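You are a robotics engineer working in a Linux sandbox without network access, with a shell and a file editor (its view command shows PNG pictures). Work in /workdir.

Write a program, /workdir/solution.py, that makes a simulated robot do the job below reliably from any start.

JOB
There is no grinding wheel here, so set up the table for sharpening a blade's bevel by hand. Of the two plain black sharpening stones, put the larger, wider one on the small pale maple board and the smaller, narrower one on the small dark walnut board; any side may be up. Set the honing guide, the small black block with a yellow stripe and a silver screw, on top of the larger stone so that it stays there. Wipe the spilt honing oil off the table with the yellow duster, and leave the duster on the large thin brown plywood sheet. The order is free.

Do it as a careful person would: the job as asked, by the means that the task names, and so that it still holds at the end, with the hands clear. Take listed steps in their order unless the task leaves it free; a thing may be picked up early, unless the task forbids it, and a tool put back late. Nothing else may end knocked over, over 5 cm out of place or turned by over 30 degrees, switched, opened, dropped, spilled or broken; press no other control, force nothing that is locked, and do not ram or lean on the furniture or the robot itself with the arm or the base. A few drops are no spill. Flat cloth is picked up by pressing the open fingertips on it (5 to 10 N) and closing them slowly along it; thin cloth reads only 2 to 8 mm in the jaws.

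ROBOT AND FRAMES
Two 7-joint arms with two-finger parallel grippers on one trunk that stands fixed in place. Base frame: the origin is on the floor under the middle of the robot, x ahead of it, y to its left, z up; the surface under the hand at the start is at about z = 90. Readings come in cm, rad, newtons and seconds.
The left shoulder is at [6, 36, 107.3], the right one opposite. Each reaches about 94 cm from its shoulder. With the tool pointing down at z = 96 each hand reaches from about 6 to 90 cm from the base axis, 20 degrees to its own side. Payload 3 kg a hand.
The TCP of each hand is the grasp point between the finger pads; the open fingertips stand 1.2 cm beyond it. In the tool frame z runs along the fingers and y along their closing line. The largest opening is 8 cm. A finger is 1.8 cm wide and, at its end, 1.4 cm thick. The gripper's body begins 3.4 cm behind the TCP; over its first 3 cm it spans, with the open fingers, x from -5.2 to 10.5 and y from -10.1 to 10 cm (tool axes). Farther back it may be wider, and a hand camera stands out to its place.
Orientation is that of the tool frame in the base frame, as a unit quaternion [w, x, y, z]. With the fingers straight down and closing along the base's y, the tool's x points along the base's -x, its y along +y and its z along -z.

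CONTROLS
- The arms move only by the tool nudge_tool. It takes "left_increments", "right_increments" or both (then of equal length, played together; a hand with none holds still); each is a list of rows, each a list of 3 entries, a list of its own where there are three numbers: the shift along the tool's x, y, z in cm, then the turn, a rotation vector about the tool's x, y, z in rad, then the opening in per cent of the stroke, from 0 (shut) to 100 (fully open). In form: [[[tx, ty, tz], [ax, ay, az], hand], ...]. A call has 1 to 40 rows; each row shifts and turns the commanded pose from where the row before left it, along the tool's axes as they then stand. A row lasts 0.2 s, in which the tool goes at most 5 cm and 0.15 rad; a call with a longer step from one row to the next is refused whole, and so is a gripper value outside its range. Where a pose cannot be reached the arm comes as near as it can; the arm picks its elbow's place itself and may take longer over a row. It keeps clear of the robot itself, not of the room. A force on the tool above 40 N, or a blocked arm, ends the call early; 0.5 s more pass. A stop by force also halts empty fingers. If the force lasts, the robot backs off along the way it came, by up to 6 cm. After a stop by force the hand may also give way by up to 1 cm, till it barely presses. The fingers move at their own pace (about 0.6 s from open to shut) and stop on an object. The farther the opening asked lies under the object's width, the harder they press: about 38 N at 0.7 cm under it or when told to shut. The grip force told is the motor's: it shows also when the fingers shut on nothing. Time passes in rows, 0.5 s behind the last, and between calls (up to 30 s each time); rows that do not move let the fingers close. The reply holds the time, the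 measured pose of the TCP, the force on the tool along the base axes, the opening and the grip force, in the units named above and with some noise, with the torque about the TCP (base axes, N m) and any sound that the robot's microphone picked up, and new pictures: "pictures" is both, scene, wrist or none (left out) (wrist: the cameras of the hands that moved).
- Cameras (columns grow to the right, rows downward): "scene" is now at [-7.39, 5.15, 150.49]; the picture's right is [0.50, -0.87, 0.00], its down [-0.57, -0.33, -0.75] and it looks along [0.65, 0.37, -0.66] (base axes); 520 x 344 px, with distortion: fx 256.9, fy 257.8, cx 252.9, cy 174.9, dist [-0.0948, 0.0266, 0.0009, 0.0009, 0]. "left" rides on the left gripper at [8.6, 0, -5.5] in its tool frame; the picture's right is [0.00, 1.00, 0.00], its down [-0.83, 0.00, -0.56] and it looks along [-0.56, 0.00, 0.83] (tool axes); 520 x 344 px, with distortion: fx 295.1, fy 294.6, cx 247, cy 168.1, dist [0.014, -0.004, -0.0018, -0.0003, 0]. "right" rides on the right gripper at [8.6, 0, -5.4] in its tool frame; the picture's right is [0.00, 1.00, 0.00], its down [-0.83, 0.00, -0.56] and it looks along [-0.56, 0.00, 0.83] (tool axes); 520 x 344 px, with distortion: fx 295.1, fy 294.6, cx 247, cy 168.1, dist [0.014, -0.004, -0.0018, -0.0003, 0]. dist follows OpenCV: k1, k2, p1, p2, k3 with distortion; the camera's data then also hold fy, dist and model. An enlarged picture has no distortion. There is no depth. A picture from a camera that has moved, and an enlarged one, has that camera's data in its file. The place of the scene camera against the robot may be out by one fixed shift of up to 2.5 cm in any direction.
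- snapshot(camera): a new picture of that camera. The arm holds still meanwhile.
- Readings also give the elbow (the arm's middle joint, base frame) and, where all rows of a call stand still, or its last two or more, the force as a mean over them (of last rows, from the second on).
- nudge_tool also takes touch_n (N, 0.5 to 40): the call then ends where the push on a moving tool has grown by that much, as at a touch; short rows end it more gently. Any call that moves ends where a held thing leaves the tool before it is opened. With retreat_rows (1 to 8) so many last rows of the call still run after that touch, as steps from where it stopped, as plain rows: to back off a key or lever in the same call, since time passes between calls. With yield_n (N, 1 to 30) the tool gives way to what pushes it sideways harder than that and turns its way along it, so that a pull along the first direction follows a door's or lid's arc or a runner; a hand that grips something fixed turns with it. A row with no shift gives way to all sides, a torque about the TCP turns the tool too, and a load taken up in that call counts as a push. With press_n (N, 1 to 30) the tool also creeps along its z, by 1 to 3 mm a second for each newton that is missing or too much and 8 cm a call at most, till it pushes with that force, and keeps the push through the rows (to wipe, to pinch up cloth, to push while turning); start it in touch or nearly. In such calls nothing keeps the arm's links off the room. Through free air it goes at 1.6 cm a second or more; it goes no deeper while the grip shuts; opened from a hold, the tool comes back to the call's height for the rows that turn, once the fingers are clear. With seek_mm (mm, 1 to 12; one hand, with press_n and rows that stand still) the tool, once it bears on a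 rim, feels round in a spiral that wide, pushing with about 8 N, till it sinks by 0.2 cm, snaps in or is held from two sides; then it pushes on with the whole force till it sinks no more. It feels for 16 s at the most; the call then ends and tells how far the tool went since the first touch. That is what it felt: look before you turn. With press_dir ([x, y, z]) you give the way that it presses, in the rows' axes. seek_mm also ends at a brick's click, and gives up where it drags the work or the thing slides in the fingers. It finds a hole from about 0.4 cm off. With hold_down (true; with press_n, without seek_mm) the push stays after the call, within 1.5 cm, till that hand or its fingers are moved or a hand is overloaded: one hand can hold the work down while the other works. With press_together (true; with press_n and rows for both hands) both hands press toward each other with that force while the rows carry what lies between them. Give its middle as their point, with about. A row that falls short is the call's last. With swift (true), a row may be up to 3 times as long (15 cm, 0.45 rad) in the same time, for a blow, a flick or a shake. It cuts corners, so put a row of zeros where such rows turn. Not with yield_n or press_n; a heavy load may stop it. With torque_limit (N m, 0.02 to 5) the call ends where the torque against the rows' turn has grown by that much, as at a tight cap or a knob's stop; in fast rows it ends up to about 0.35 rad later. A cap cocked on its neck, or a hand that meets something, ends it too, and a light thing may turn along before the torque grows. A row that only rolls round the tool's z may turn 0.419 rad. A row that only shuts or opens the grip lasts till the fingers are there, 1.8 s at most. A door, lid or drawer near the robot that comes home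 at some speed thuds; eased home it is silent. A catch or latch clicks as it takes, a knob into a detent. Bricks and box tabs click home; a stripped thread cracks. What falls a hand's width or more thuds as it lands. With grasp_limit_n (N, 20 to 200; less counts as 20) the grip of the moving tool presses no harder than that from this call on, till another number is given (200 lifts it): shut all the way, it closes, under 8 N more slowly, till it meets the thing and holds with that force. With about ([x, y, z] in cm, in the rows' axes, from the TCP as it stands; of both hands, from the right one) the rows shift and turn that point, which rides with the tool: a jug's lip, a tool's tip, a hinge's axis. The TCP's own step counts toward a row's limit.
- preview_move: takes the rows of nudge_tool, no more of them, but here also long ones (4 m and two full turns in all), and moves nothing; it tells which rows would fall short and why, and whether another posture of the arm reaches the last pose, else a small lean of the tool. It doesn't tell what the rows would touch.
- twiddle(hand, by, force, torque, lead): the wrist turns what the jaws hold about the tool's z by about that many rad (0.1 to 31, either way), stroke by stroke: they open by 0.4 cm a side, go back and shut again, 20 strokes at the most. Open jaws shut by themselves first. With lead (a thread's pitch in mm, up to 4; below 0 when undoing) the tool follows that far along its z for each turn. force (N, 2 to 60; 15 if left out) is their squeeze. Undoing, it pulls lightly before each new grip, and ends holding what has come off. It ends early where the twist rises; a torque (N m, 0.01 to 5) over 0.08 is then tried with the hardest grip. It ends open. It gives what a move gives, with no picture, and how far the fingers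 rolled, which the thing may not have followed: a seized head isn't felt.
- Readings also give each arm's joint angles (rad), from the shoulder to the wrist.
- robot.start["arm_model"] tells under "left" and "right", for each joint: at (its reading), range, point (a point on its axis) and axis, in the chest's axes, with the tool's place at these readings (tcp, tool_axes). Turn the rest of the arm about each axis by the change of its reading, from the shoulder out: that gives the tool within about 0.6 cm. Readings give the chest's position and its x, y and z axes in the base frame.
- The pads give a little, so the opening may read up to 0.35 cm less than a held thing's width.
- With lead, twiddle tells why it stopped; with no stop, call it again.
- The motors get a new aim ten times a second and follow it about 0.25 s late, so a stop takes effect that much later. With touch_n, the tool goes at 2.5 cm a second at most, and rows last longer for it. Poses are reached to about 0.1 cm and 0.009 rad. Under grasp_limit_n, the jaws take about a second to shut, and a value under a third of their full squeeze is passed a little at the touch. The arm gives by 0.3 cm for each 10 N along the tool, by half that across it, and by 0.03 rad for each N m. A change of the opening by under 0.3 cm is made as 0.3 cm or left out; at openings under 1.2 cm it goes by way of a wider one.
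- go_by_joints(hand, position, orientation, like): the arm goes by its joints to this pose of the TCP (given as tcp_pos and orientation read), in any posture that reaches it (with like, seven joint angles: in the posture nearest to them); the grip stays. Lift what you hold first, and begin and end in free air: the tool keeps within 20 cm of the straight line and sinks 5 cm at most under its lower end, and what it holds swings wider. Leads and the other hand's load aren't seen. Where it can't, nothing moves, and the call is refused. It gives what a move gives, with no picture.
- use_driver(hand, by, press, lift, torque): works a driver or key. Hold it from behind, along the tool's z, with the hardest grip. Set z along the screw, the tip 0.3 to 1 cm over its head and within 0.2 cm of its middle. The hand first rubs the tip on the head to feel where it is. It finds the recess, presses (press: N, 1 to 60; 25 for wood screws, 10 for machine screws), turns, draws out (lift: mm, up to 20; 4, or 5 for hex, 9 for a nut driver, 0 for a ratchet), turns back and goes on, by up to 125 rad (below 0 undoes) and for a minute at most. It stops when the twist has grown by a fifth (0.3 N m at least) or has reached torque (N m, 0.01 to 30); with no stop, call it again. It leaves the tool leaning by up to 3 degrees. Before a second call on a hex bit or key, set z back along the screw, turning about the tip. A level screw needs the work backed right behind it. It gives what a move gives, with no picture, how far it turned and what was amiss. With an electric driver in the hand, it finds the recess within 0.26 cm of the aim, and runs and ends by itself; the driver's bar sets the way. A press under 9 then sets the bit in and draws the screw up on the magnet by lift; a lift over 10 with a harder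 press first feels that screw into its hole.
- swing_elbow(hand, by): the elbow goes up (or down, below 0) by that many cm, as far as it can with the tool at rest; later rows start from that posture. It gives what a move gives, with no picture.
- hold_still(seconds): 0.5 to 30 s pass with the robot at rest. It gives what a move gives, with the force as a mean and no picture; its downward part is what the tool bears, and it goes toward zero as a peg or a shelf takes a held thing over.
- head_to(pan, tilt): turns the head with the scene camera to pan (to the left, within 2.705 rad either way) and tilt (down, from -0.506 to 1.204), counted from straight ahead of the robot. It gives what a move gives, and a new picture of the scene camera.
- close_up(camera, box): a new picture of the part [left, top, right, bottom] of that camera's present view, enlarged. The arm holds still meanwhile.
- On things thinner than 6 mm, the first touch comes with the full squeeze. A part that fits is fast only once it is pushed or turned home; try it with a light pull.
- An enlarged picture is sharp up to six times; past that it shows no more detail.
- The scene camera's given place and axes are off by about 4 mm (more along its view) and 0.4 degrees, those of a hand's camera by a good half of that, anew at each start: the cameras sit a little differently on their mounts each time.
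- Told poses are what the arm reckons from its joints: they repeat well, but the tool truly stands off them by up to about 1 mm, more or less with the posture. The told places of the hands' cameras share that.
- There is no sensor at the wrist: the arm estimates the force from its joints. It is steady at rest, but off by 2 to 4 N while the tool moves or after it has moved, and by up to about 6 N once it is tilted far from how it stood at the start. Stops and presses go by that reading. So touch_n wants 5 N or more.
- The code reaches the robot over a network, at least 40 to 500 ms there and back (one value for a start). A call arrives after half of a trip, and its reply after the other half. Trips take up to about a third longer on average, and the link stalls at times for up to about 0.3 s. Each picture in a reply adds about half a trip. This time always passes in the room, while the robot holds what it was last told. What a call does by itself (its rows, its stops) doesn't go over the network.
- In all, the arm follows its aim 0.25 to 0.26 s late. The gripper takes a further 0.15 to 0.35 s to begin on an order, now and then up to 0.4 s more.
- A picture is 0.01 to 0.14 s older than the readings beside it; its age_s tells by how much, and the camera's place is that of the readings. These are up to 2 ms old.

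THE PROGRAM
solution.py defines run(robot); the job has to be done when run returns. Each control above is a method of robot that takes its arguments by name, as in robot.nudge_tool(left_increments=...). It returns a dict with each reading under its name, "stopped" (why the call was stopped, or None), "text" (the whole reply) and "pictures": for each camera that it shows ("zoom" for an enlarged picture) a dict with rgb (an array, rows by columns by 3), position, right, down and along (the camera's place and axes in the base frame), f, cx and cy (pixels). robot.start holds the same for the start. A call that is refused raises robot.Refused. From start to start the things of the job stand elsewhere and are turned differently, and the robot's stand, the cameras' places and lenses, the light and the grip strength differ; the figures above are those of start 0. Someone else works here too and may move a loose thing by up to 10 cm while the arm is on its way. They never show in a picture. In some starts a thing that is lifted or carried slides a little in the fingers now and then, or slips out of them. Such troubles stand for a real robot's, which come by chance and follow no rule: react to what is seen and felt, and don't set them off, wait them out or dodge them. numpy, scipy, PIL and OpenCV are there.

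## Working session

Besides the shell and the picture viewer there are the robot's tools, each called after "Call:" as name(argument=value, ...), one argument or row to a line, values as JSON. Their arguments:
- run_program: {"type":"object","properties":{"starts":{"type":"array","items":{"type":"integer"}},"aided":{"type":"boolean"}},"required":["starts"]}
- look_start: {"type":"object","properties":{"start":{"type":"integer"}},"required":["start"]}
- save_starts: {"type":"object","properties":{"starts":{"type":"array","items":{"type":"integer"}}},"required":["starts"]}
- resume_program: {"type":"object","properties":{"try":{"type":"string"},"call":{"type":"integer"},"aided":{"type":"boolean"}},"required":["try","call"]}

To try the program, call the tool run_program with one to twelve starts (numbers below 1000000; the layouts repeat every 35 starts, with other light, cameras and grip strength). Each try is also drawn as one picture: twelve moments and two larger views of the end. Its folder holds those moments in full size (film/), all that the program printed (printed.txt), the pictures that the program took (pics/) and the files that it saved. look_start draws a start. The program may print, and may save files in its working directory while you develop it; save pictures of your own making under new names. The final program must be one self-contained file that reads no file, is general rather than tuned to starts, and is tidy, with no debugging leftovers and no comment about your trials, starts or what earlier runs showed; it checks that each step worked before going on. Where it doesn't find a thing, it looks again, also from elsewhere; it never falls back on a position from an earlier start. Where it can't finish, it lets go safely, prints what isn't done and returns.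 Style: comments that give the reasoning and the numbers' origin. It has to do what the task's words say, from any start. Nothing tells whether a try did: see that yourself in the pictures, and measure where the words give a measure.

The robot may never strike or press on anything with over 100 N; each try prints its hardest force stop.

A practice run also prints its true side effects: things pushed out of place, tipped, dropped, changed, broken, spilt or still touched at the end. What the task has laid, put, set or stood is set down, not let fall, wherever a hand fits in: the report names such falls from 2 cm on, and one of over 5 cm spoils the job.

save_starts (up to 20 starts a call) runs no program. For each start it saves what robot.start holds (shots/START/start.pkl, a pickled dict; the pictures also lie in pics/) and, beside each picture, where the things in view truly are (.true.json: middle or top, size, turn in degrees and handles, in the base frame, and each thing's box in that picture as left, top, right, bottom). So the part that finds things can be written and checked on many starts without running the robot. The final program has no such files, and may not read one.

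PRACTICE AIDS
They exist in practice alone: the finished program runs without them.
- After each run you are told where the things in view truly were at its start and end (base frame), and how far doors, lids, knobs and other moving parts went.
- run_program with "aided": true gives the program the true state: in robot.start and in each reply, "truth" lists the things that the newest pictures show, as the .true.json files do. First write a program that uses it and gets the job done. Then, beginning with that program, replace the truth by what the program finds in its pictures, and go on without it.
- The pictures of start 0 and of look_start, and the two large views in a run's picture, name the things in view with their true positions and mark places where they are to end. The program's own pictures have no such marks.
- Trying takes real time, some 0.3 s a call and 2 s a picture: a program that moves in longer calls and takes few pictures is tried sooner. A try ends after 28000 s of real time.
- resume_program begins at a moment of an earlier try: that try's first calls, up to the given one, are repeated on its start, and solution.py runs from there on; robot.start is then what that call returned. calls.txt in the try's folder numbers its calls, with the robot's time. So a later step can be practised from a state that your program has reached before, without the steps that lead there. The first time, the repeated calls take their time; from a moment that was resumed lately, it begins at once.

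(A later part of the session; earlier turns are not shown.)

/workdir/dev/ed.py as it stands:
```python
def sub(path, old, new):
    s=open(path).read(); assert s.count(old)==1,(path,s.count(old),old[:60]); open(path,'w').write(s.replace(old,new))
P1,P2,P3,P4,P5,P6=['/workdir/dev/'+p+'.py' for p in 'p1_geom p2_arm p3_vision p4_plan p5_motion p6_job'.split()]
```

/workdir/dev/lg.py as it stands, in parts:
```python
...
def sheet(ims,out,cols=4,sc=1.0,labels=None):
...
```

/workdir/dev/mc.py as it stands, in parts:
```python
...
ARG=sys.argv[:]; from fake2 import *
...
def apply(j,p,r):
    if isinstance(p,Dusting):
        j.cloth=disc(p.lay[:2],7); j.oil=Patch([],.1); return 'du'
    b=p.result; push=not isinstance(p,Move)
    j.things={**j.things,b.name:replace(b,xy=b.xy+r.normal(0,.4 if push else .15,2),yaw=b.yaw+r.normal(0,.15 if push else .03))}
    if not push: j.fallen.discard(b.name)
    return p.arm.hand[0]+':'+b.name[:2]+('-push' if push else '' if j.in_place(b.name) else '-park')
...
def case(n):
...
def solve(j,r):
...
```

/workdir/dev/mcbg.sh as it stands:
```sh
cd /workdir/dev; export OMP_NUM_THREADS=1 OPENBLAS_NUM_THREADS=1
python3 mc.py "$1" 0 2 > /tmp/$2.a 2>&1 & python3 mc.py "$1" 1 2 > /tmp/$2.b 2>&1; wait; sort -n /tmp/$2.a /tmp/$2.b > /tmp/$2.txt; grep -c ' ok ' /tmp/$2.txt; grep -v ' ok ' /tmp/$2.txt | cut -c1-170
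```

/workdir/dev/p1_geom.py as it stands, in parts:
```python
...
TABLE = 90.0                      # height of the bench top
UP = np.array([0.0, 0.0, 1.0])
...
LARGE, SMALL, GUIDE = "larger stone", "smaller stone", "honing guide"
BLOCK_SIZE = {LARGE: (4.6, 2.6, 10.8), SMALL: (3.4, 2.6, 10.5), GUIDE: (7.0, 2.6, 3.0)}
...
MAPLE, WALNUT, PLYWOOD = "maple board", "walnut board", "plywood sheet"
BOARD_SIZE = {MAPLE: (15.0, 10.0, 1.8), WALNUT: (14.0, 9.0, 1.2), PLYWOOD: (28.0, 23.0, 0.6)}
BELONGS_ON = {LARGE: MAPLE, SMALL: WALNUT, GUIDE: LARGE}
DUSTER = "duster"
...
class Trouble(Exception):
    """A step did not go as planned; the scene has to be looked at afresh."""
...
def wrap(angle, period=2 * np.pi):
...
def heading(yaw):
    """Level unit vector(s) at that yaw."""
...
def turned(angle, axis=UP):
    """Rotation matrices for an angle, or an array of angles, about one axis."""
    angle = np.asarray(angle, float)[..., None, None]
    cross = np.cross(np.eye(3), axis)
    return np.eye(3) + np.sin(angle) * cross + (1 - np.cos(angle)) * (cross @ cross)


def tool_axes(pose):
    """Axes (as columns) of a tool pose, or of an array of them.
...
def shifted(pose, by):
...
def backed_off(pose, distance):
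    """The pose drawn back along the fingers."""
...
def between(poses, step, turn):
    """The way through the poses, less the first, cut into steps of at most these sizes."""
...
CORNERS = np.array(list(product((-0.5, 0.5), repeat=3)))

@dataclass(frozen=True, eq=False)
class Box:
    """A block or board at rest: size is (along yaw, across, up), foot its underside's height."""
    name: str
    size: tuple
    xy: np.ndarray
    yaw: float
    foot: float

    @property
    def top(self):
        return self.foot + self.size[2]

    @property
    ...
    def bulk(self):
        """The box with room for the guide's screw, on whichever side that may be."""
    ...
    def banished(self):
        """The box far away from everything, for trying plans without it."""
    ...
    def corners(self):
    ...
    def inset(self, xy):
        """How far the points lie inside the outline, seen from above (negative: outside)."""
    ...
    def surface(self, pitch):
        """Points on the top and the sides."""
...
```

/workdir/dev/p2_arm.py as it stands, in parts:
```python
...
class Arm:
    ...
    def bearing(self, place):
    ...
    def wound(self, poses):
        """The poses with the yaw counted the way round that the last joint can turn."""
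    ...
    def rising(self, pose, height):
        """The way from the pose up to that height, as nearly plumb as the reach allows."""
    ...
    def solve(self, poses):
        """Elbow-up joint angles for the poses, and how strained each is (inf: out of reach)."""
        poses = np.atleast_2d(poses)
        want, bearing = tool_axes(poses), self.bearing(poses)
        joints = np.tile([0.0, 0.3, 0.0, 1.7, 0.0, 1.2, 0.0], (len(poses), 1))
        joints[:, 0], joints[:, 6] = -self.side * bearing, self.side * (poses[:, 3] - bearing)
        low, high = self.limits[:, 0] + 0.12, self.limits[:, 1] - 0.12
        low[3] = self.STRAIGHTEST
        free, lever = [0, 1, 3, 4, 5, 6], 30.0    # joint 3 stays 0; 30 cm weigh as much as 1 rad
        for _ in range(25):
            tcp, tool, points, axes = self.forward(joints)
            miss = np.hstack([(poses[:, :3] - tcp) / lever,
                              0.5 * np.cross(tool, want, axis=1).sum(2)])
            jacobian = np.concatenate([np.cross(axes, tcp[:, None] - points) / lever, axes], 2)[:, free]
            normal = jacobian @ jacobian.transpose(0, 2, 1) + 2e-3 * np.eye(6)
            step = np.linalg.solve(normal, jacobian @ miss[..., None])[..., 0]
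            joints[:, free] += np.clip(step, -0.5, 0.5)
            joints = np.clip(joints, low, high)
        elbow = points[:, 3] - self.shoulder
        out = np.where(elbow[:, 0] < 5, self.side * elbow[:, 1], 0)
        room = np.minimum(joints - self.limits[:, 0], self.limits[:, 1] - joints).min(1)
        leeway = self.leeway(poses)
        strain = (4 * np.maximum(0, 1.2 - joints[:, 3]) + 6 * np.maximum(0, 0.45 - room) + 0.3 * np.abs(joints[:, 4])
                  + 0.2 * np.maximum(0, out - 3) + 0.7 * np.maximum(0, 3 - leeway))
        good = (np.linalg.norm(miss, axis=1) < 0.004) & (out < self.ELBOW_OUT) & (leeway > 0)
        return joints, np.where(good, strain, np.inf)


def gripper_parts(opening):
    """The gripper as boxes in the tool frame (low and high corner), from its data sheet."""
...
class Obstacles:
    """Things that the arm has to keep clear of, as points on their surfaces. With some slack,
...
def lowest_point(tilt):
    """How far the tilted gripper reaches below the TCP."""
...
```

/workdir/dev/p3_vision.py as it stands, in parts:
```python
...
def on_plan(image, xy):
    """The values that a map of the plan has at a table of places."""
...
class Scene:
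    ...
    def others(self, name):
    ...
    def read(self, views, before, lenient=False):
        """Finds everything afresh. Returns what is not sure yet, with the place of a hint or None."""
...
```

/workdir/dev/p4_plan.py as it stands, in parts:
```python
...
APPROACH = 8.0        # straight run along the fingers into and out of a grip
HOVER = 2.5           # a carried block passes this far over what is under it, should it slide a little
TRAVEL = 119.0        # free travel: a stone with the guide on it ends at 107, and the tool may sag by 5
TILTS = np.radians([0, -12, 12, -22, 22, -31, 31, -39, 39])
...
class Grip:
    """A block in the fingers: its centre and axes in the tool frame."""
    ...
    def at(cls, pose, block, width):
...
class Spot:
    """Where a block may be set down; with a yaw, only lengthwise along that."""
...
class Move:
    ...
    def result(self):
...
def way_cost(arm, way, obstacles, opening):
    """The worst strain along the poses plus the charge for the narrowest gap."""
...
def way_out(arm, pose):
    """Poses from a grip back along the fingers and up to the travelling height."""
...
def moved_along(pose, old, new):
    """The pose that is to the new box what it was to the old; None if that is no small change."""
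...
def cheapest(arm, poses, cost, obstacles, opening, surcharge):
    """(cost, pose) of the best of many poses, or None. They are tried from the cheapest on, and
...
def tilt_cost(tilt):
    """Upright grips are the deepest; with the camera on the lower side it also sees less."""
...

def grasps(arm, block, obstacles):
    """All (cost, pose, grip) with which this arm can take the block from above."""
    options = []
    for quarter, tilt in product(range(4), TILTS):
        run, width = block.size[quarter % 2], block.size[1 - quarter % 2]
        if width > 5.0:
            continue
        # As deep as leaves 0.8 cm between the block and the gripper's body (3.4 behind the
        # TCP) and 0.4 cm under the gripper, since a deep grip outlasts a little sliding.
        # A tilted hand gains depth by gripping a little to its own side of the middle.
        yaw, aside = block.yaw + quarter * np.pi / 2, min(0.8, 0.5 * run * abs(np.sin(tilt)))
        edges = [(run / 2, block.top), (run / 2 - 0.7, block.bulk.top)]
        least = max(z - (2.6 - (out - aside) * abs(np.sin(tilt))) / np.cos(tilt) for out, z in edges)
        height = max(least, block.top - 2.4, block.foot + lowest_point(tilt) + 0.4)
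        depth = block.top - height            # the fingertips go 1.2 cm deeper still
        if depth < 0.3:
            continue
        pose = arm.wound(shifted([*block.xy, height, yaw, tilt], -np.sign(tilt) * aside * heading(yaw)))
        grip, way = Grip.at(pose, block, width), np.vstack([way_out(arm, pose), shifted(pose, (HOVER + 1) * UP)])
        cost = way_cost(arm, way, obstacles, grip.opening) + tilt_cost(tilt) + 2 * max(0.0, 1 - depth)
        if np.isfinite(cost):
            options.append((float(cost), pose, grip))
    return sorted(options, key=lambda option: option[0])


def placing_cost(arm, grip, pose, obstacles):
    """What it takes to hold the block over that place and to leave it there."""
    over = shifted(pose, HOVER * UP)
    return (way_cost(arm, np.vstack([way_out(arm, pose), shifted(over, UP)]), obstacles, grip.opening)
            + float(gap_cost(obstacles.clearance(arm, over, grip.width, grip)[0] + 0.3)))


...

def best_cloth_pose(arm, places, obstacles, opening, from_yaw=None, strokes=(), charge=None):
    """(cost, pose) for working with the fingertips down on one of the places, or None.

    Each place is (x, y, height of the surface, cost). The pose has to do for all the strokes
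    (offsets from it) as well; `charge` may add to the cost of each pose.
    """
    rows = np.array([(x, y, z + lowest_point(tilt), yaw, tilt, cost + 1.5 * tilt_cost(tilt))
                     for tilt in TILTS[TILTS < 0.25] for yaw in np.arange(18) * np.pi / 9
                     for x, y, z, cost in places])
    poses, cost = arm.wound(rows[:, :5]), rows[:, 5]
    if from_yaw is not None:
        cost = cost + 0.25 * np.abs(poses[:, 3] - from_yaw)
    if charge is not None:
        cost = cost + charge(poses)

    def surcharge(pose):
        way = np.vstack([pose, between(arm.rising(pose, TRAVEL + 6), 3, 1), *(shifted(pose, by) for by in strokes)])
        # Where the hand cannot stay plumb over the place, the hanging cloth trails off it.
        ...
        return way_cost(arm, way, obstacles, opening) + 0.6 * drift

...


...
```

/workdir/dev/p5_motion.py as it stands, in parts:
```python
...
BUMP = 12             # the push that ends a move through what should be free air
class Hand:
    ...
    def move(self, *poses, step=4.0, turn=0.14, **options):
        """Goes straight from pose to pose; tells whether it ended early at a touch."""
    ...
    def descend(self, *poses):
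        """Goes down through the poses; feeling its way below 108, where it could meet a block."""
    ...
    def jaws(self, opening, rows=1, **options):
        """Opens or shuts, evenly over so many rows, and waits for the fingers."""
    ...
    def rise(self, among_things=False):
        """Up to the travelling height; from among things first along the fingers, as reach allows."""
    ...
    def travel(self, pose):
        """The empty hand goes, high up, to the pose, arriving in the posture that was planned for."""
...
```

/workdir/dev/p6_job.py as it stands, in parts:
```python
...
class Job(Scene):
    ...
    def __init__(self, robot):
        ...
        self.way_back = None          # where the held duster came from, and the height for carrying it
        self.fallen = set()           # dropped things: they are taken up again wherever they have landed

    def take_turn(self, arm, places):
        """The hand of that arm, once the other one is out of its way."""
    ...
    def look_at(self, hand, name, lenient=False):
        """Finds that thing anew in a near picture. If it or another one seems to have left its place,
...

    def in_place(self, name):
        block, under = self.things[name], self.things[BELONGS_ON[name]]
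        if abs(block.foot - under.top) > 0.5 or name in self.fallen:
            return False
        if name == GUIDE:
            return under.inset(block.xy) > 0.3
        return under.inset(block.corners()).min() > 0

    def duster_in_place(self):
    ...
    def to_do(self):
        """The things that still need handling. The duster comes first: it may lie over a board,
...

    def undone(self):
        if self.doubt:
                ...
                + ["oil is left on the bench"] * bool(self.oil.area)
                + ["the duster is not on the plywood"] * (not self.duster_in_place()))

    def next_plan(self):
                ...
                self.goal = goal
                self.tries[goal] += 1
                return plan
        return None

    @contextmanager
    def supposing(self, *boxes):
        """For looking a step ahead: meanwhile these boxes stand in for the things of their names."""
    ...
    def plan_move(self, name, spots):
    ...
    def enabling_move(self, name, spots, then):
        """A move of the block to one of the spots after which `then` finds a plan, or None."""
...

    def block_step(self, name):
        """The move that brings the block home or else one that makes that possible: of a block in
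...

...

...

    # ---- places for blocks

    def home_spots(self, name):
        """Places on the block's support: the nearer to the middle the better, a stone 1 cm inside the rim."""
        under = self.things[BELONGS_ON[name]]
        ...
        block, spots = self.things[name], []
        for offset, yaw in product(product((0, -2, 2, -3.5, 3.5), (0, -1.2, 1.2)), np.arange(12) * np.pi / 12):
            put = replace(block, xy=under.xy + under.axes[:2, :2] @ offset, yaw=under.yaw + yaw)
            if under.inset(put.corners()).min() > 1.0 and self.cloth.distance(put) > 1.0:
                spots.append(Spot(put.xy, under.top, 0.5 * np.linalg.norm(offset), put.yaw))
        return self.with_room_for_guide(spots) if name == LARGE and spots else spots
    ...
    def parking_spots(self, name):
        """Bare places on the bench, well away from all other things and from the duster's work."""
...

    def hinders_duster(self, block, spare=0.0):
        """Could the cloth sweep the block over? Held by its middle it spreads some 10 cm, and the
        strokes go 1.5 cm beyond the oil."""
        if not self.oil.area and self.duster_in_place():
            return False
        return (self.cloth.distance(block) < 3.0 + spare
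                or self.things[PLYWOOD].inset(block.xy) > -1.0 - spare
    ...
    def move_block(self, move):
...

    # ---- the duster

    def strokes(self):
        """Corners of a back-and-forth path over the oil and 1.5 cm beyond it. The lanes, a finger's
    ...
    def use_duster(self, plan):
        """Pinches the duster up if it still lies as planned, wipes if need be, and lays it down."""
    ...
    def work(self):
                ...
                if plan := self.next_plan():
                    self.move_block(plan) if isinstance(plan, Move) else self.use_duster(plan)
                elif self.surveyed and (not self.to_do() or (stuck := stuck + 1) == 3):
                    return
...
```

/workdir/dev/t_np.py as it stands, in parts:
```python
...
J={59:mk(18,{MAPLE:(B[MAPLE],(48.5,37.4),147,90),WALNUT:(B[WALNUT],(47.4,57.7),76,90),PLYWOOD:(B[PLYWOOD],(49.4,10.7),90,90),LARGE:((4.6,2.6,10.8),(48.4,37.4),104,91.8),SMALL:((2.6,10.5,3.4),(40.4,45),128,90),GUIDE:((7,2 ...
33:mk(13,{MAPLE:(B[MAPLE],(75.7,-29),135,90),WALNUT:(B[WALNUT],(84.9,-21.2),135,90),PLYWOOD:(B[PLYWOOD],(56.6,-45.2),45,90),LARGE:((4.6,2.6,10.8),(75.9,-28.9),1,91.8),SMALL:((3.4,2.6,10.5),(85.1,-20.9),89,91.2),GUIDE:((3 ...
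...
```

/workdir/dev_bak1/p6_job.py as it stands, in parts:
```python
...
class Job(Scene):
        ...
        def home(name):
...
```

```bash
kill -- -$(cat /tmp/bash_jobs.1000/bcf9aeae39df/pid); cd /workdir; cp -r dev dev_bak4; cd dev
cat > /tmp/e6.py <<'E'
exec(open('/workdir/dev/ed.py').read())
sub(P4,'''@dataclass(frozen=True, eq=False)
class Dusting:''','''@dataclass(frozen=True, eq=False)
class Push:
    """A plan for shoving a low block along, with the shut fingers, to where it can be gripped."""
    cost: float
    arm: Arm
    start: np.ndarray
    end: np.ndarray
    block: Box
    result: Box


@dataclass(frozen=True, eq=False)
class Dusting:''')
sub(P4,'''def best_cloth_pose(''','''def best_push(arms, block, result, others):
    """The Push that brings the block to that place, square to one of its sides, or None."""
    run = np.append(result.xy - block.xy, 0)
    ahead = run / np.linalg.norm(run)
    back = np.abs(ahead @ block.axes) @ block.bulk.size / 2
    # Low down the block slides best. Over a board the fingertips can only take its upper edge.
    poses = np.array([(*block.xy, max(block.foot + 0.6, block.top - depth - 1.8 * abs(np.sin(tilt))) + lowest_point(tilt),
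                       block.yaw + turn, tilt)
                      for depth in (1.8, 0.65) for tilt in TILTS[TILTS < 0.25] for turn in np.arange(16) * np.pi / 8])
    # The fingers start with their foremost point 1 cm behind the block.
    marks = np.vstack([(low + high) / 2 + CORNERS * (high - low) for low, high in gripper_parts(0.0)[2:]])
    marks = marks @ tool_axes(poses).transpose(0, 2, 1)
    lead = np.where(poses[:, None, 2] + marks[..., 2] < block.top + 0.3, marks @ ahead, 0).max(1)
    poses = shifted(poses, -(back + lead + 1.0)[:, None] * ahead)
    # A flat side of the fingers keeps the block straight.
    cost = tilt_cost(poses[:, 4]) + np.abs(np.sin(2 * (poses[:, 3] - block.yaw))) + 0.1 * np.linalg.norm(run)
    before, meanwhile, pushes = Obstacles([block, *others]), Obstacles(others), []
    for arm in arms:
        def surcharge(pose):
            end = shifted(pose, run + ahead)
            way = np.vstack([between([pose, end], 1.5, 1), way_out(arm, shifted(end, -ahead))])
            return max(way_cost(arm, way_out(arm, pose), before, 0.0), way_cost(arm, way, meanwhile, 0.0))

        if choice := cheapest(arm, arm.wound(poses), cost, before, 0.0, surcharge):
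            pushes.append(Push(choice[0], arm, choice[1], shifted(choice[1], run + ahead), block, result))
    return min(pushes, key=lambda push: push.cost, default=None)


def best_cloth_pose(''')
s=open(P6).read()
a=s.index('    def block_step(self, name):'); b=s.index('    # ---- places for blocks')
s=s[:a]+'''    def enabling_push(self, name, then):
        """A push of the block after which `then` finds a plan, or None."""
        block, best = self.things[name], (np.inf, None)
        for put in self.push_spots(name):
            with self.supposing(put):
                sequel = then()
            if sequel and sequel.cost < best[0] and (push := best_push(self.arms, block, put, self.others(name))):
                best = min(best, (push.cost + sequel.cost, push), key=lambda pair: pair[0])
        return best[1]

    def clearing_step(self, plan, must_go, may_go, places):
        """What `plan` gives or, while blocks stand in its way, the move of one of as few of them as
        will do. `places` are the kinds of spot to try for that, the best first."""
        def plan_without(names):
            with self.supposing(*(self.things[name].banished() for name in names)):
                return plan()

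        for away in (must_go + list(more) for count in range(4) for more in combinations(may_go, count)):
            if not (found := plan_without(away)):
                continue
            if not away:
                return found
            for spots, name in product(places, away):
                if move := self.enabling_move(name, spots(name), lambda: plan_without(set(away) - {name})):
                    return move
        return None

    def duster_step(self):
        """The plan for the duster, or for a block in its way: straight to its board if it can be."""
        hindering = [name for name in BLOCK_SIZE if self.hinders_duster(self.things[name])]
        return self.clearing_step(self.plan_duster, hindering, [name for name in BLOCK_SIZE if name not in hindering],
                                  (self.safe_home_spots, self.parking_spots))

    def block_step(self, name):
        """The next step toward bringing the block home."""
        def parking():
            return self.plan_move(name, self.parking_spots(name))

        def freeing():
            return parking() or self.enabling_push(name, parking)

        if name == GUIDE and not self.rests_at_home(LARGE):
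            # Its turn comes later; but it is brought into the open while the stone is out of the way.
            step = parking() if name in self.retake else None
        else:
            step = self.homing_step(name)
        if step is None and not parking():
            step = self.clearing_step(freeing, [], [other for other in BLOCK_SIZE if other != name],
                                      (self.parking_spots,))
            if step:
                self.retake.add(name)
        return step

    def homing_step(self, name):
        """The move that brings the block home or else one that makes that possible: of a block in
        the way, of this one to where the other arm can take it, or of the stone that it is to go on."""
        def direct():
            return self.plan_move(name, self.home_spots(name))

        if move := direct():
            return move
        helps = []
        for other in BLOCK_SIZE:
            if other not in (name, BELONGS_ON[name]):
                with self.supposing(self.things[other].banished()):
                    if direct():
                        helps += [(other, self.home_spots)] * (other != GUIDE) + [(other, self.parking_spots)]
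        helps += [(name, self.relay_spots)] + [(LARGE, self.home_spots)] * (name == GUIDE)
        for other, spots in helps:
            if move := self.enabling_move(other, spots(other), direct):
                return move
        return None

'''+s[b:]
s=s.replace('self.fallen','self.retake')
open(P6,'w').write(s)
sub(P6,'''# dropped things: they are taken up again wherever they have landed''','''# things to be taken up wherever they lie: dropped ones, and ones just freed''')
sub(P6,'''    def in_place(self, name):
        block, under = self.things[name], self.things[BELONGS_ON[name]]
        if abs(block.foot - under.top) > 0.5 or name in self.retake:
            return False
        if name == GUIDE:
            return under.inset(block.xy) > 0.3
        return under.inset(block.corners()).min() > 0
''','''    def rests_at_home(self, name):
        block, under = self.things[name], self.things[BELONGS_ON[name]]
        return abs(block.foot - under.top) < 0.5 and under.inset(block.xy) > 0.3

    def in_place(self, name):
        """The guide is longer than the stone's top; a stone has to be wholly on its board."""
        return self.rests_at_home(name) and name not in self.retake and (
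            name == GUIDE or self.things[BELONGS_ON[name]].inset(self.things[name].corners()).min() > 0)
''')
sub(P6,'''    def hinders_duster(''','''    def push_spots(self, name):
        """The places to which a low block can slide, square to its sides, without meeting anything,
        coming near the edge of what it lies on, or getting into the oil."""
        block, spots = self.things[name], []
        under = [box for box in self.others(name) if abs(box.top - block.foot) < 0.1 and box.inset(block.xy) > 0]
        walls = [box for box in self.others(name) if box.top > block.foot + 0.1]

        def room(put):
            rim = put.surface(0.5)
            return min([-box.inset(rim).max() for box in walls]
                       + [patch.distance(put) for patch in (self.cloth, self.oil) if patch.area])

        least = min(0.4, room(block) - 0.1)
        for yaw in block.yaw + np.arange(4) * np.pi / 2 if block.size[2] < 5 else ():
            for distance in range(1, 13):
                put = replace(block, xy=block.xy + distance * heading(yaw)[:2])
                margin = under[0].inset(put.xy) if under else on_plan(self.footing, put.xy[None, None]).item() - 3
                if margin < 1 or room(put) < least:
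                    break
                spots += [put] * (distance % 2 == 0)
        return spots

    def hinders_duster(''')
sub(P6,'''    # ---- the duster

''','''    def push_block(self, push):
        """Shoves the block along. Where it ends up, the next survey shows."""
        arm, name = push.arm, push.block.name
        hand = self.take_turn(arm, [push.start, push.end])
        hand.travel(way_out(arm, push.start)[-1])
        start = moved_along(push.start, push.block, self.look_at(hand, name))
        self.doubt = True
        if start is None:
            return
        hand.jaws(0.0)
        hand.descend(*arm.rising(backed_off(start, APPROACH), TRAVEL)[-2::-1], start)
        end = moved_along(push.end, push.block, self.things[name])
        stuck = hand.move(end, step=0.4, touch_n=BUMP)
        hand.move(between([hand.pose, start], 1.0, 1)[0])
        hand.rise(among_things=True)
        hand.jaws(8.0)
        if stuck:
            raise Trouble(f"the {name} would not slide")

    # ---- the duster

''')
sub(P6,'''                    self.move_block(plan) if isinstance(plan, Move) else self.use_duster(plan)
''','''                    {Move: self.move_block, Push: self.push_block, Dusting: self.use_duster}[type(plan)](plan)
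''')
E
python3 /tmp/e6.py; sed -i 's/j\.fallen/j.retake/g' mc.py; cat > t_np2.py <<'E'
from t_np import *
from mc import solve
for k,name in((59,SMALL),(33,GUIDE)):
    j=J[k]; j.footing+=10; j.retake.add(name); j.goal=name; t=time.time(); print(k,solve(j,np.random.default_rng(0)),j.to_do(),time.time()-t)
E
python3 t_np2.py; cat > /tmp/prof.py <<'E'
import sys; sys.path.insert(0,'/workdir/dev')
from mc import *
import cProfile,pstats,signal
j,name,r=case(7); pr=cProfile.Profile()
def h(*a): raise KeyboardInterrupt
signal.signal(signal.SIGALRM,h); signal.alarm(100)
try: pr.runcall(solve,j,r)
except KeyboardInterrupt: pass
pstats.Stats(pr).sort_stats('cumtime').print_stats(16)
E
python3 /tmp/prof.py | cut -c1-120 | tail -22
```

```text
59 ['l:sm-push', 'l:la-park', 'l:sm', 'l:la', 'l:ho'] [] 91.97428512573242
33 ['r:ho-push', 'r:ho'] [] 47.55588960647583
   Ordered by: cumulative time
   List reduced from 229 to 16 due to restriction <16>

   ncalls  tottime  percall  cumtime  percall filename:lineno(function)
        1    0.000    0.000  100.000  100.000 /workdir/dev/mc.py:44(solve)
        1    0.000    0.000  100.000  100.000 sol:1388(next_plan)
        1    0.000    0.000   99.999   99.999 sol:1461(block_step)
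        1    0.000    0.000   99.999   99.999 sol:1481(homing_step)
        6    0.000    0.000   98.005   16.334 sol:1407(plan_move)
        6    0.000    0.000   98.004   16.334 sol:1013(best_move)
        2    0.000    0.000   96.208   48.104 sol:1413(enabling_move)
       21    0.017    0.001   90.738    4.321 sol:963(best_placing)
       21    0.015    0.001   90.706    4.319 sol:909(cheapest)
     1680    0.003    0.000   84.946    0.051 sol:974(<lambda>)
     1680    0.024    0.000   84.943    0.051 sol:956(placing_cost)
     5593    4.962    0.001   80.865    0.014 sol:258(solve)
     3585    0.487    0.000   64.328    0.018 sol:319(clearance)
     1959    0.030    0.000   63.224    0.032 sol:890(way_cost)
   143405    9.281    0.000   59.160    0.000 sol:246(forward)
  1065645    9.222    0.000   49.245    0.000 sol:53(turned)
```

```bash
cd /workdir/dev; cat > /tmp/e7.py <<'E'
exec(open('/workdir/dev/ed.py').read())
sub(P1,'''    cross = np.cross(np.eye(3), axis)
''','''    cross = np.array([[0, -axis[2], axis[1]], [axis[2], 0, -axis[0]], [-axis[1], axis[0], 0]])
''')
sub(P2,'''            joints[:, free] += np.clip(step, -0.5, 0.5)
            joints = np.clip(joints, low, high)
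''','''            before = joints.copy()
            joints[:, free] += np.clip(step, -0.5, 0.5)
            joints = np.clip(joints, low, high)
            if np.abs(joints - before).max() < 2e-4:
                break
''')
sub(P6,'''            if under.inset(put.corners()).min() > 1.0 and self.cloth.distance(put) > 1.0:
''','''            if under.inset(put.corners()).min() > 1.0 and self.cloth.distance(put) > 1.0 \\
                    and all(put.inset(points).max() < -0.5 for points in blocks):
''')
sub(P6,'''        block, spots = self.things[name], []
        for offset, yaw in''','''        block, spots = self.things[name], []
        blocks = [box.surface(1.0) for box in self.others(name) if box.name in BLOCK_SIZE and box.foot < TABLE + 4]
        for offset, yaw in''')
E
python3 /tmp/e7.py; python3 t_np2.py; python3 /tmp/prof.py | cut -c1-120 | tail -20 | head -14; (sh mcbg.sh "range(70)" mc1 > /tmp/mc1.out 2>&1 &) ; sleep 400; sort -n /tmp/mc1.a /tmp/mc1.b | cut -c1-130
```

```text
59 ['l:sm-push', 'l:la-park', 'l:sm', 'l:la', 'l:ho'] [] 40.94732141494751
33 ['r:ho-push', 'r:ho'] [] 22.592766046524048

   ncalls  tottime  percall  cumtime  percall filename:lineno(function)
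        1    0.000    0.000  100.000  100.000 /workdir/dev/mc.py:44(solve)
        1    0.000    0.000  100.000  100.000 sol:1391(next_plan)
        1    0.000    0.000  100.000  100.000 sol:1464(block_step)
        1    0.000    0.000  100.000  100.000 sol:1484(homing_step)
       12    0.000    0.000   99.274    8.273 sol:1410(plan_move)
       12    0.001    0.000   99.273    8.273 sol:1016(best_move)
        2    0.001    0.000   98.554   49.277 sol:1416(enabling_move)
      122    0.027    0.000   92.334    0.757 sol:966(best_placing)
      122    0.057    0.000   92.271    0.756 sol:912(cheapest)
     5958    0.009    0.000   86.640    0.015 sol:977(<lambda>)
     5958    0.094    0.000   86.631    0.015 sol:959(placing_cost)
    12136    1.705    0.000   67.070    0.006 sol:322(clearance)
0 ok ho (3.0, 7.0, 2.6) [48 17] z90.0 19s l:ho-push l:ho
1 ok sm (10.5, 3.4, 2.6) [87  5] z91.2 2s du l:sm r:ho
2 ok ho (7.0, 2.6, 3.0) [61  3] z90.0 1s r:ho
3 ok ho (3.0, 7.0, 2.6) [53  1] z90.0 39s r:ho-push l:ho
4 ok ho (3.0, 7.0, 2.6) [31 26] z90.6 12s r:ho-park l:ho
5 ok ho (3.0, 7.0, 2.6) [60  3] z91.8 201s l:la-park r:ho-push r:ho-park l:la l:ho
6 FAIL sm (2.6, 10.5, 3.4) [77  3] z90.0 25s l:la r:ho
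7 ok ho (3.0, 7.0, 2.6) [62 28] z91.8 153s l:la-park l:ho-park l:la l:ho
8 ok ho (3.0, 7.0, 2.6) [53 32] z91.8 184s l:la l:ho
9 ok la (2.6, 10.8, 4.6) [57 -9] z90.6 2s r:la r:ho
10 ok ho (3.0, 7.0, 2.6) [51 -7] z90.6 3s l:ho
```

```bash
cd /workdir/dev
sleep 500; sort -n /tmp/mc1.a /tmp/mc1.b | cut -c1-130 | tail -n +12
```

```text
11 ok sm (10.5, 3.4, 2.6) [78 16] z90.0 127s r:la l:la r:la l:la r:la r:la l:sm-push r:la-park l:sm r:la l:ho du
12 FAIL la (10.8, 4.6, 2.6) [33 40] z91.8 189s r:ho l:ho-park l:ho l:ho-park l:ho l:ho-park l:ho l:ho-park l:ho l:ho-park l:ho l:h
13 ok ho (3.0, 7.0, 2.6) [ 64 -23] z91.8 66s r:la-park r:ho-park r:la r:ho
14 FAIL sm (2.6, 10.5, 3.4) [64  8] z90.0 55s du r:la r:ho
15 ok ho (3.0, 7.0, 2.6) [69 -2] z91.8 81s r:la-park l:ho-park r:la r:ho
16 ok sm (2.6, 10.5, 3.4) [73 -4] z90.0 1s r:sm r:ho
17 ok ho (3.0, 7.0, 2.6) [46 -6] z90.0 0s r:ho
18 ok ho (3.0, 7.0, 2.6) [48 39] z90.0 1s l:ho
19 ok la (2.6, 10.8, 4.6) [ 71 -20] z91.8 1s r:la r:ho
20 ok ho (3.0, 7.0, 2.6) [56 21] z90.6 0s l:ho
21 ok la (2.6, 10.8, 4.6) [ 65 -17] z91.8 3s r:la r:la r:ho
22 ok ho (3.0, 7.0, 2.6) [53  6] z90.0 1s r:ho
23 ok sm (2.6, 10.5, 3.4) [ 67 -10] z90.0 4s r:sm du r:la r:ho
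24 ok sm (10.5, 3.4, 2.6) [35 45] z90.0 3s l:sm l:la l:ho
25 ok la (10.8, 4.6, 2.6) [31 27] z90.0 18s r:la-push r:la-park l:la l:ho
26 ok ho (3.0, 7.0, 2.6) [ 56 -17] z90.0 1s r:ho
27 ok sm (2.6, 10.5, 3.4) [ 69 -14] z90.0 5s r:sm du r:la r:ho
28 ok la (2.6, 10.8, 4.6) [66 34] z91.8 2s l:la l:ho
29 ok ho (3.0, 7.0, 2.6) [ 64 -23] z91.8 41s r:la-park r:ho-park r:la r:ho
30 FAIL sm (10.5, 3.4, 2.6) [ 79 -12] z90.0 57s r:la r:ho
31 ok sm (2.6, 10.5, 3.4) [62 -7] z90.0 1s r:sm r:ho
32 ok ho (7.0, 2.6, 3.0) [63 -6] z90.0 66s r:la-park r:ho-push r:ho-push r:ho-park r:la r:ho
33 ok ho (7.0, 2.6, 3.0) [ 71 -24] z91.8 27s r:la-park r:ho-park r:la r:ho
34 ok la (10.8, 4.6, 2.6) [ 75 -35] z91.8 26s r:sm du r:la-push r:la r:ho
35 ok la (2.6, 10.8, 4.6) [50 31] z90.0 4s l:sm du l:la l:ho
36 ok sm (10.5, 3.4, 2.6) [86 12] z91.2 4s du l:sm-push l:sm r:ho
37 ok sm (2.6, 10.5, 3.4) [69 12] z90.0 15s l:la l:sm r:ho
38 FAIL sm (10.5, 3.4, 2.6) [69  3] z91.8 181s l:la l:la-park l:la l:la-park l:la l:la-park l:la l:la-park l:la l:la-park l:la l:l
39 ok ho (3.0, 7.0, 2.6) [47 40] z91.8 80s l:la-park l:ho-park l:la l:ho
40 FAIL sm (2.6, 10.5, 3.4) [81 10] z90.0 26s l:sm-push l:ho
41 ok la (2.6, 10.8, 4.6) [68  0] z91.8 1s l:la r:ho
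42 ok sm (10.5, 3.4, 2.6) [61 42] z91.2 2s l:sm l:la l:ho
43 ok la (2.6, 10.8, 4.6) [45 36] z90.0 1s l:la l:ho
44 ok ho (7.0, 2.6, 3.0) [60  9] z90.0 0s r:ho
45 ok ho (7.0, 2.6, 3.0) [58 -7] z90.6 0s r:ho
46 ok la (2.6, 10.8, 4.6) [40 -6] z90.0 2s r:la l:ho
47 FAIL sm (2.6, 10.5, 3.4) [46 48] z90.0 28s du l:la l:ho
48 ok la (10.8, 4.6, 2.6) [ 63 -10] z90.0 26s r:sm r:la du r:ho
49 FAIL sm (10.5, 3.4, 2.6) [58 12] z90.0 36s du l:sm-push r:la r:ho
50 ok ho (3.0, 7.0, 2.6) [67 -3] z91.8 79s r:la-park l:ho-park r:la r:ho
51 ok sm (2.6, 10.5, 3.4) [ 70 -13] z90.0 6s r:la r:sm r:ho
52 ok ho (3.0, 7.0, 2.6) [57 -6] z90.6 0s r:ho
53 ok ho (7.0, 2.6, 3.0) [50 36] z90.0 68s l:la-park l:ho-push l:ho-park l:la l:ho
54 ok sm (2.6, 10.5, 3.4) [73 -9] z90.0 3s r:sm r:la r:ho
55 ok ho (3.0, 7.0, 2.6) [59 31] z91.8 57s l:la-park l:ho-park l:la l:ho
56 ok la (2.6, 10.8, 4.6) [ 49 -15] z90.0 1s r:la r:ho
57 ok sm (10.5, 3.4, 2.6) [67 13] z90.0 5s l:sm r:la r:ho
58 ok la (10.8, 4.6, 2.6) [ 68 -20] z91.8 1s r:la r:ho
59 ok ho (7.0, 2.6, 3.0) [44 37] z91.8 1s r:ho
60 ok sm (10.5, 3.4, 2.6) [38 51] z90.0 2s du l:sm l:la l:ho
61 ok sm (2.6, 10.5, 3.4) [79 -6] z91.2 2s r:sm r:la r:ho
62 ok la (2.6, 10.8, 4.6) [ 67 -24] z91.8 1s r:la r:ho
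63 ok la (2.6, 10.8, 4.6) [60 31] z91.8 1s l:la l:ho
64 ok la (2.6, 10.8, 4.6) [ 61 -32] z90.6 1s r:la r:ho
65 ok sm (10.5, 3.4, 2.6) [ 78 -11] z90.0 2s r:sm r:la r:ho
66 ok ho (3.0, 7.0, 2.6) [ 62 -25] z91.8 48s r:la-park r:ho-park r:la r:ho
67 ok ho (3.0, 7.0, 2.6) [48 -7] z90.0 21s l:ho-push r:ho
68 ok la (10.8, 4.6, 2.6) [ 75 -26] z91.8 1s r:la r:ho
69 ok la (2.6, 10.8, 4.6) [ 72 -32] z91.8 30s r:sm du r:sm r:la r:ho
```

```bash
cd /workdir/dev; cat > mcd.py <<'E'
"""draw stuck states of the Monte Carlo"""
from mc import *
from lg import sheet
ims=[];lab=[]
for n in eval(ARG[1]):
    j,name,r=case(n); im=np.full((400,400,3),255,np.uint8); c=j.things[MAPLE].xy
    P=lambda xy:np.round((c-xy)[...,::-1]*6+200).astype(np.int32)
    for p in P(j.cloth.points): cv2.circle(im,tuple(map(int,p)),1,(240,220,0),-1)
    for p in P(j.oil.points): cv2.circle(im,tuple(map(int,p)),1,(120,140,0),-1)
    for m,col in((PLYWOOD,(200,150,90)),(MAPLE,(230,210,160)),(WALNUT,(130,90,70)),(LARGE,(0,0,0)),(SMALL,(0,0,200)),(GUIDE,(0,160,0))):
        b=j.things[m]; cv2.fillConvexPoly(im,cv2.convexHull(P(b.corners()[:,:2])),col)
    for a in j.arms: cv2.arrowedLine(im,tuple(map(int,P(j.things[name].xy))),tuple(map(int,P(j.things[name].xy-9*heading(a.bearing(j.things[name].xy))[:2]))),(255,0,0),1)
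    ims.append(im); lab.append(n)
    ob=Obstacles(j.others(name)); W=j.things[BELONGS_ON[name]]
    print(n,name[:2],'home',len(j.home_spots(name)),'push',len(j.push_spots(name)),'park',len(j.parking_spots(name)),'board dist',[round(float(a.distance(W.xy))) for a in j.arms],'board yaw-bearing',[round(np.degrees(wrap(W.yaw-a.bearing(W.xy),np.pi))) for a in j.arms],
      [(a.hand[0],round(c,1),round(np.degrees(p[4]))) for a in j.arms for c,p,g in grasps(a,j.things[name],ob)][:6])
sheet(ims,'mc.png',cols=4,labels=lab,sc=.9)
E
python3 mcd.py "[6,14,30,40,47,49,12,38]"
```

```text
6 sm home 5 push 1 park 63 board dist [86, 93] board yaw-bearing [73, 25] []
14 sm home 5 push 13 park 4 board dist [87, 95] board yaw-bearing [-32, -78] [('l', 0.0, 0), ('l', 0.6, -12), ('l', 1.4, -22), ('l', 1.8, 0), ('l', 2.1, 12), ('r', 0.3, 0)]
30 sm home 5 push 12 park 91 board dist [98, 85] board yaw-bearing [-66, 69] [('r', 1.1, -12), ('r', 1.2, 0), ('r', 1.2, 0), ('r', 1.4, 12), ('r', 1.6, -22), ('r', 2.3, 22)]
40 sm home 5 push 18 park 94 board dist [88, 94] board yaw-bearing [62, 15] []
47 sm home 5 push 1 park 2 board dist [50, 101] board yaw-bearing [63, 21] []
49 sm home 5 push 13 park 8 board dist [87, 95] board yaw-bearing [-32, -78] []
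12 la home 5 push 7 park 71 board dist [32, 87] board yaw-bearing [71, 19] [('r', 4.2, -12), ('r', 4.5, 12)]
38 sm home 5 push 10 park 60 board dist [84, 92] board yaw-bearing [86, 38] [('l', 2.7, -12), ('l', 3.2, -22), ('l', 3.3, -22), ('l', 3.5, 22), ('l', 3.8, -31), ('l', 4.7, -31)]
```

View /workdir/view/mc.png

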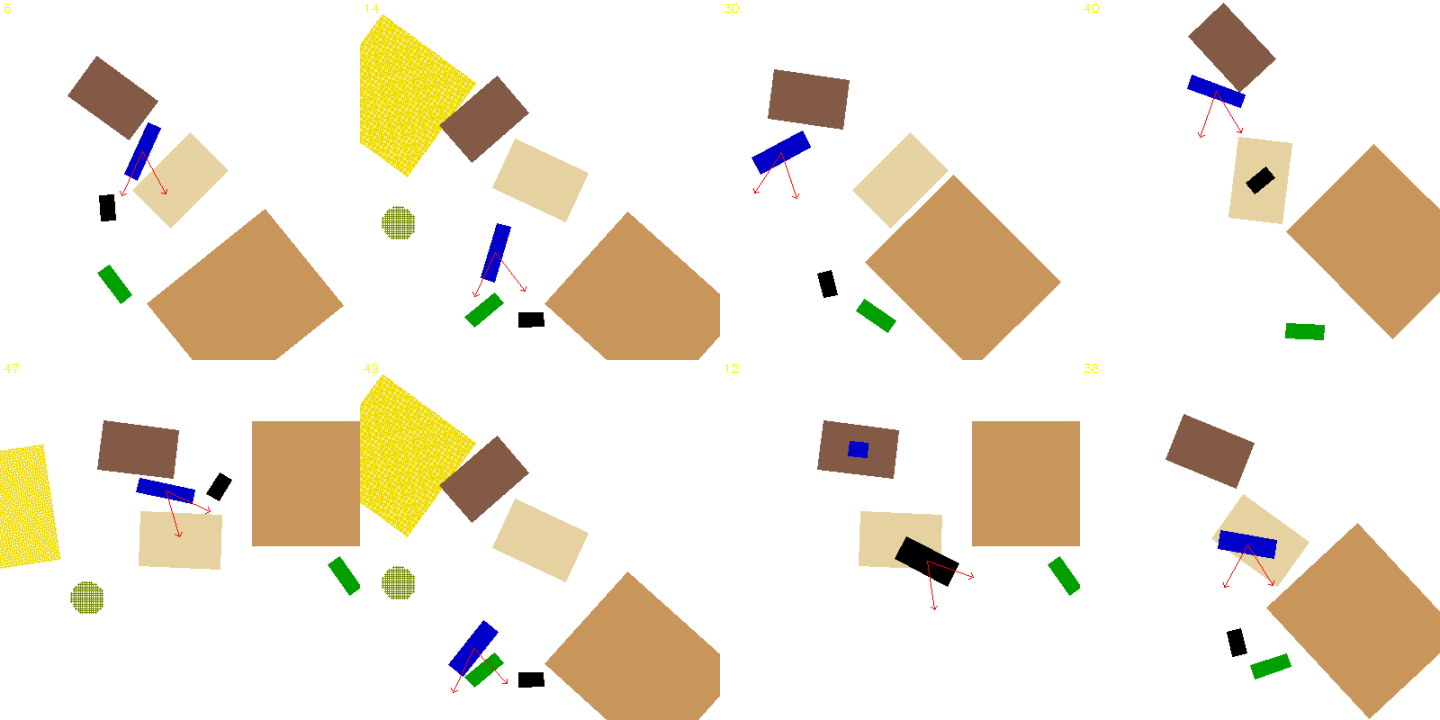

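```bash
cd /workdir/dev; cat > /tmp/e8.py <<'E'
exec(open('/workdir/dev/ed.py').read())
s=open(P4).read()
a=s.index('def grasps(arm, block, obstacles):'); b=s.index('def placing_cost(')
s=s[:a]+'''def grip_heights(block, run, aside, tilt):
    """Heights for the TCP, the deepest first, since a deep grip outlasts a little sliding."""
    # 0.8 cm stay between the block and the gripper's body (3.4 behind the TCP), and 0.4 cm under the gripper.
    edges = [(run / 2, block.top), (run / 2 - 0.7, block.bulk.top)]
    least = max(z - (2.6 - (out - aside) * abs(np.sin(tilt))) / np.cos(tilt) for out, z in edges)
    deepest = max(least, block.top - 2.4, block.foot + lowest_point(tilt) + 0.4)
    if deepest > block.top - 0.3:
        return []
    # Close beside a board, the fingertips can stay above that if they still get 0.8 cm of the block.
    over = (TABLE + BOARD_SIZE[name][2] + 0.55 + lowest_point(tilt) for name in (PLYWOOD, WALNUT, MAPLE))
    return [deepest] + [height for height in over if deepest < height < block.top + 0.4]


def grasps(arm, block, obstacles):
    """All (cost, pose, grip) with which this arm can take the block from above."""
    options = []
    for quarter, tilt in product(range(4), TILTS):
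        yaw, run, width = block.yaw + quarter * np.pi / 2, block.size[quarter % 2], block.size[1 - quarter % 2]
        if width > 5.0:
            continue
        # A tilted hand gains depth by gripping a little to its own side of the middle.
        # A lying stone may also be taken nearer to an end, for room or for reach.
        toward = -1 if tilt > 0 else 1
        for aside in [min(0.8, 0.5 * run * abs(np.sin(tilt)))] + [2.7, -2.7] * (run > 9):
            for height in grip_heights(block, run, aside, tilt):
                pose = arm.wound(shifted([*block.xy, height, yaw, tilt], toward * aside * heading(yaw)))
                grip, way = Grip.at(pose, block, width), np.vstack([way_out(arm, pose), shifted(pose, (HOVER + 1) * UP)])
                cost = (way_cost(arm, way, obstacles, grip.opening) + tilt_cost(tilt)
                        + 2 * max(0.0, 1 - block.top + height) + 2.5 * (abs(aside) > 1))
                if np.isfinite(cost):
                    options.append((float(cost), pose, grip))
                    break
    return sorted(options, key=lambda option: option[0])


'''+s[b:]
open(P4,'w').write(s)
sub(P6,'''        """Places on the block's support: the nearer to the middle the better, a stone 1 cm inside the rim."""''',
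'''        """Places on the block's support, the nearer to the middle the better. A standing stone stays
        1 cm inside the rim; a lying one, longer than its board is wide, may stick out if it must."""''')
sub(P6,'''        for offset, yaw in product(product((0, -2, 2, -3.5, 3.5), (0, -1.2, 1.2)), np.arange(12) * np.pi / 12):''',
'''        for offset, yaw in product(product((0, -2, 2, -3.5, 3.5), (0, -1.2, 1.2)), np.arange(12) * np.pi / 12):''')
sub(P6,'''            if under.inset(put.corners()).min() > 1.0 and self.cloth.distance(put) > 1.0 \\
                    and all(put.inset(points).max() < -0.5 for points in blocks):
                spots.append(Spot(put.xy, under.top, 0.5 * np.linalg.norm(offset), put.yaw))
''','''            margin = under.inset(put.corners()).min()
            if margin > (1.0 if block.size[2] > 5 else -2.5) and self.cloth.distance(put) > 1.0 \\
                    and all(put.inset(points).max() < -0.5 for points in blocks):
                spots.append(Spot(put.xy, under.top, 0.5 * np.linalg.norm(offset) + 2 * max(0, 1 - margin), put.yaw))
''')
s=open(P6).read()
a=s.index('    def rests_at_home(self, name):'); b=s.index('    def undone(self):')
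s=s[:a]+'''    def in_place(self, name):
        """A block's middle has to be well inside its support; the stone's top is only 2.6 cm wide."""
        if name == DUSTER:
            return np.mean(self.things[PLYWOOD].inset(self.cloth.points) > -0.5) > 0.93
        block, under = self.things[name], self.things[BELONGS_ON[name]]
        return abs(block.foot - under.top) < 0.5 and under.inset(block.xy) > (0.3 if name == GUIDE else 1.8)

    def to_do(self):
        """The things that still need handling. The duster comes first: it may lie over a board,
        and no stack is there yet to be brushed by it."""
        return [name for name in (DUSTER, SMALL, LARGE, GUIDE)
                if not self.in_place(name) or name in self.retake or name == DUSTER and self.oil.area]

'''+s[b:]
a=s.index('    def block_step(self, name):'); b=s.index('    def homing_step(self, name):')
s=s[:a]+'''    def block_step(self, name):
        """The next step toward bringing the block home. One that is hemmed in, as after a fall, is
        first pushed clear or has its neighbours taken away."""
        def parking():
            return self.plan_move(name, self.parking_spots(name))

        if (name != GUIDE or self.in_place(LARGE)) and (move := self.homing_step(name)):
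            return move
        if self.in_place(name):
            return None
        if move := parking():
            # It has to wait, but not where the neighbours will hem it in again on their return.
            return move if name in self.retake else None
        self.retake.add(name)
        return self.clearing_step(lambda: parking() or self.enabling_push(name, parking), [],
                                  [other for other in BLOCK_SIZE if other != name], [self.parking_spots])

'''+s[b:]
open(P6,'w').write(s)
sub(P6,'''(not self.duster_in_place()))''','''(not self.in_place(DUSTER)))''')
sub(P6,'''        if not self.oil.area and self.duster_in_place():
            return False
''','''        if DUSTER not in self.to_do():
            return False
''')
sub(P6,'''                self.tries[goal] += 1
                return plan
''','''                self.tries[goal] += 1
                return plan
            if self.in_place(goal):                   # it fell where it belongs and is best left there
                self.retake.discard(goal)
''')
sub(P6,'''(self.safe_home_spots, self.parking_spots))''','''[self.safe_home_spots, self.parking_spots])''')
E
python3 /tmp/e8.py; grep -n "duster_in_place\|rests_at_home" p*.py; timeout 570 sh mcbg.sh "[6,14,30,40,47,49,12,38,11,36,34,25]" mc2; cut -c1-140 /tmp/mc2.txt
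```

```text
12
6 ok sm (2.6, 10.5, 3.4) [77  3] z90.0 103s l:la-park l:sm l:la r:ho
11 ok sm (10.5, 3.4, 2.6) [78 16] z90.0 12s l:sm du r:la l:ho
12 ok la (10.8, 4.6, 2.6) [33 40] z91.8 6s l:la r:ho
14 ok sm (2.6, 10.5, 3.4) [64  8] z90.0 14s du l:sm l:la l:ho
25 ok la (10.8, 4.6, 2.6) [31 27] z90.0 4s r:la l:ho
30 ok sm (10.5, 3.4, 2.6) [ 79 -12] z90.0 7s r:sm r:la r:ho
34 ok la (10.8, 4.6, 2.6) [ 75 -35] z91.8 48s r:sm du r:la r:ho
36 ok sm (10.5, 3.4, 2.6) [86 12] z91.2 8s du l:sm r:ho
38 ok sm (10.5, 3.4, 2.6) [69  3] z91.8 9s l:sm r:la l:ho
40 ok sm (2.6, 10.5, 3.4) [81 10] z90.0 75s l:sm-push l:sm l:ho
47 ok sm (2.6, 10.5, 3.4) [46 48] z90.0 18s du l:sm l:la l:ho
49 ok sm (10.5, 3.4, 2.6) [58 12] z90.0 85s du l:sm-push l:sm l:la l:ho
```

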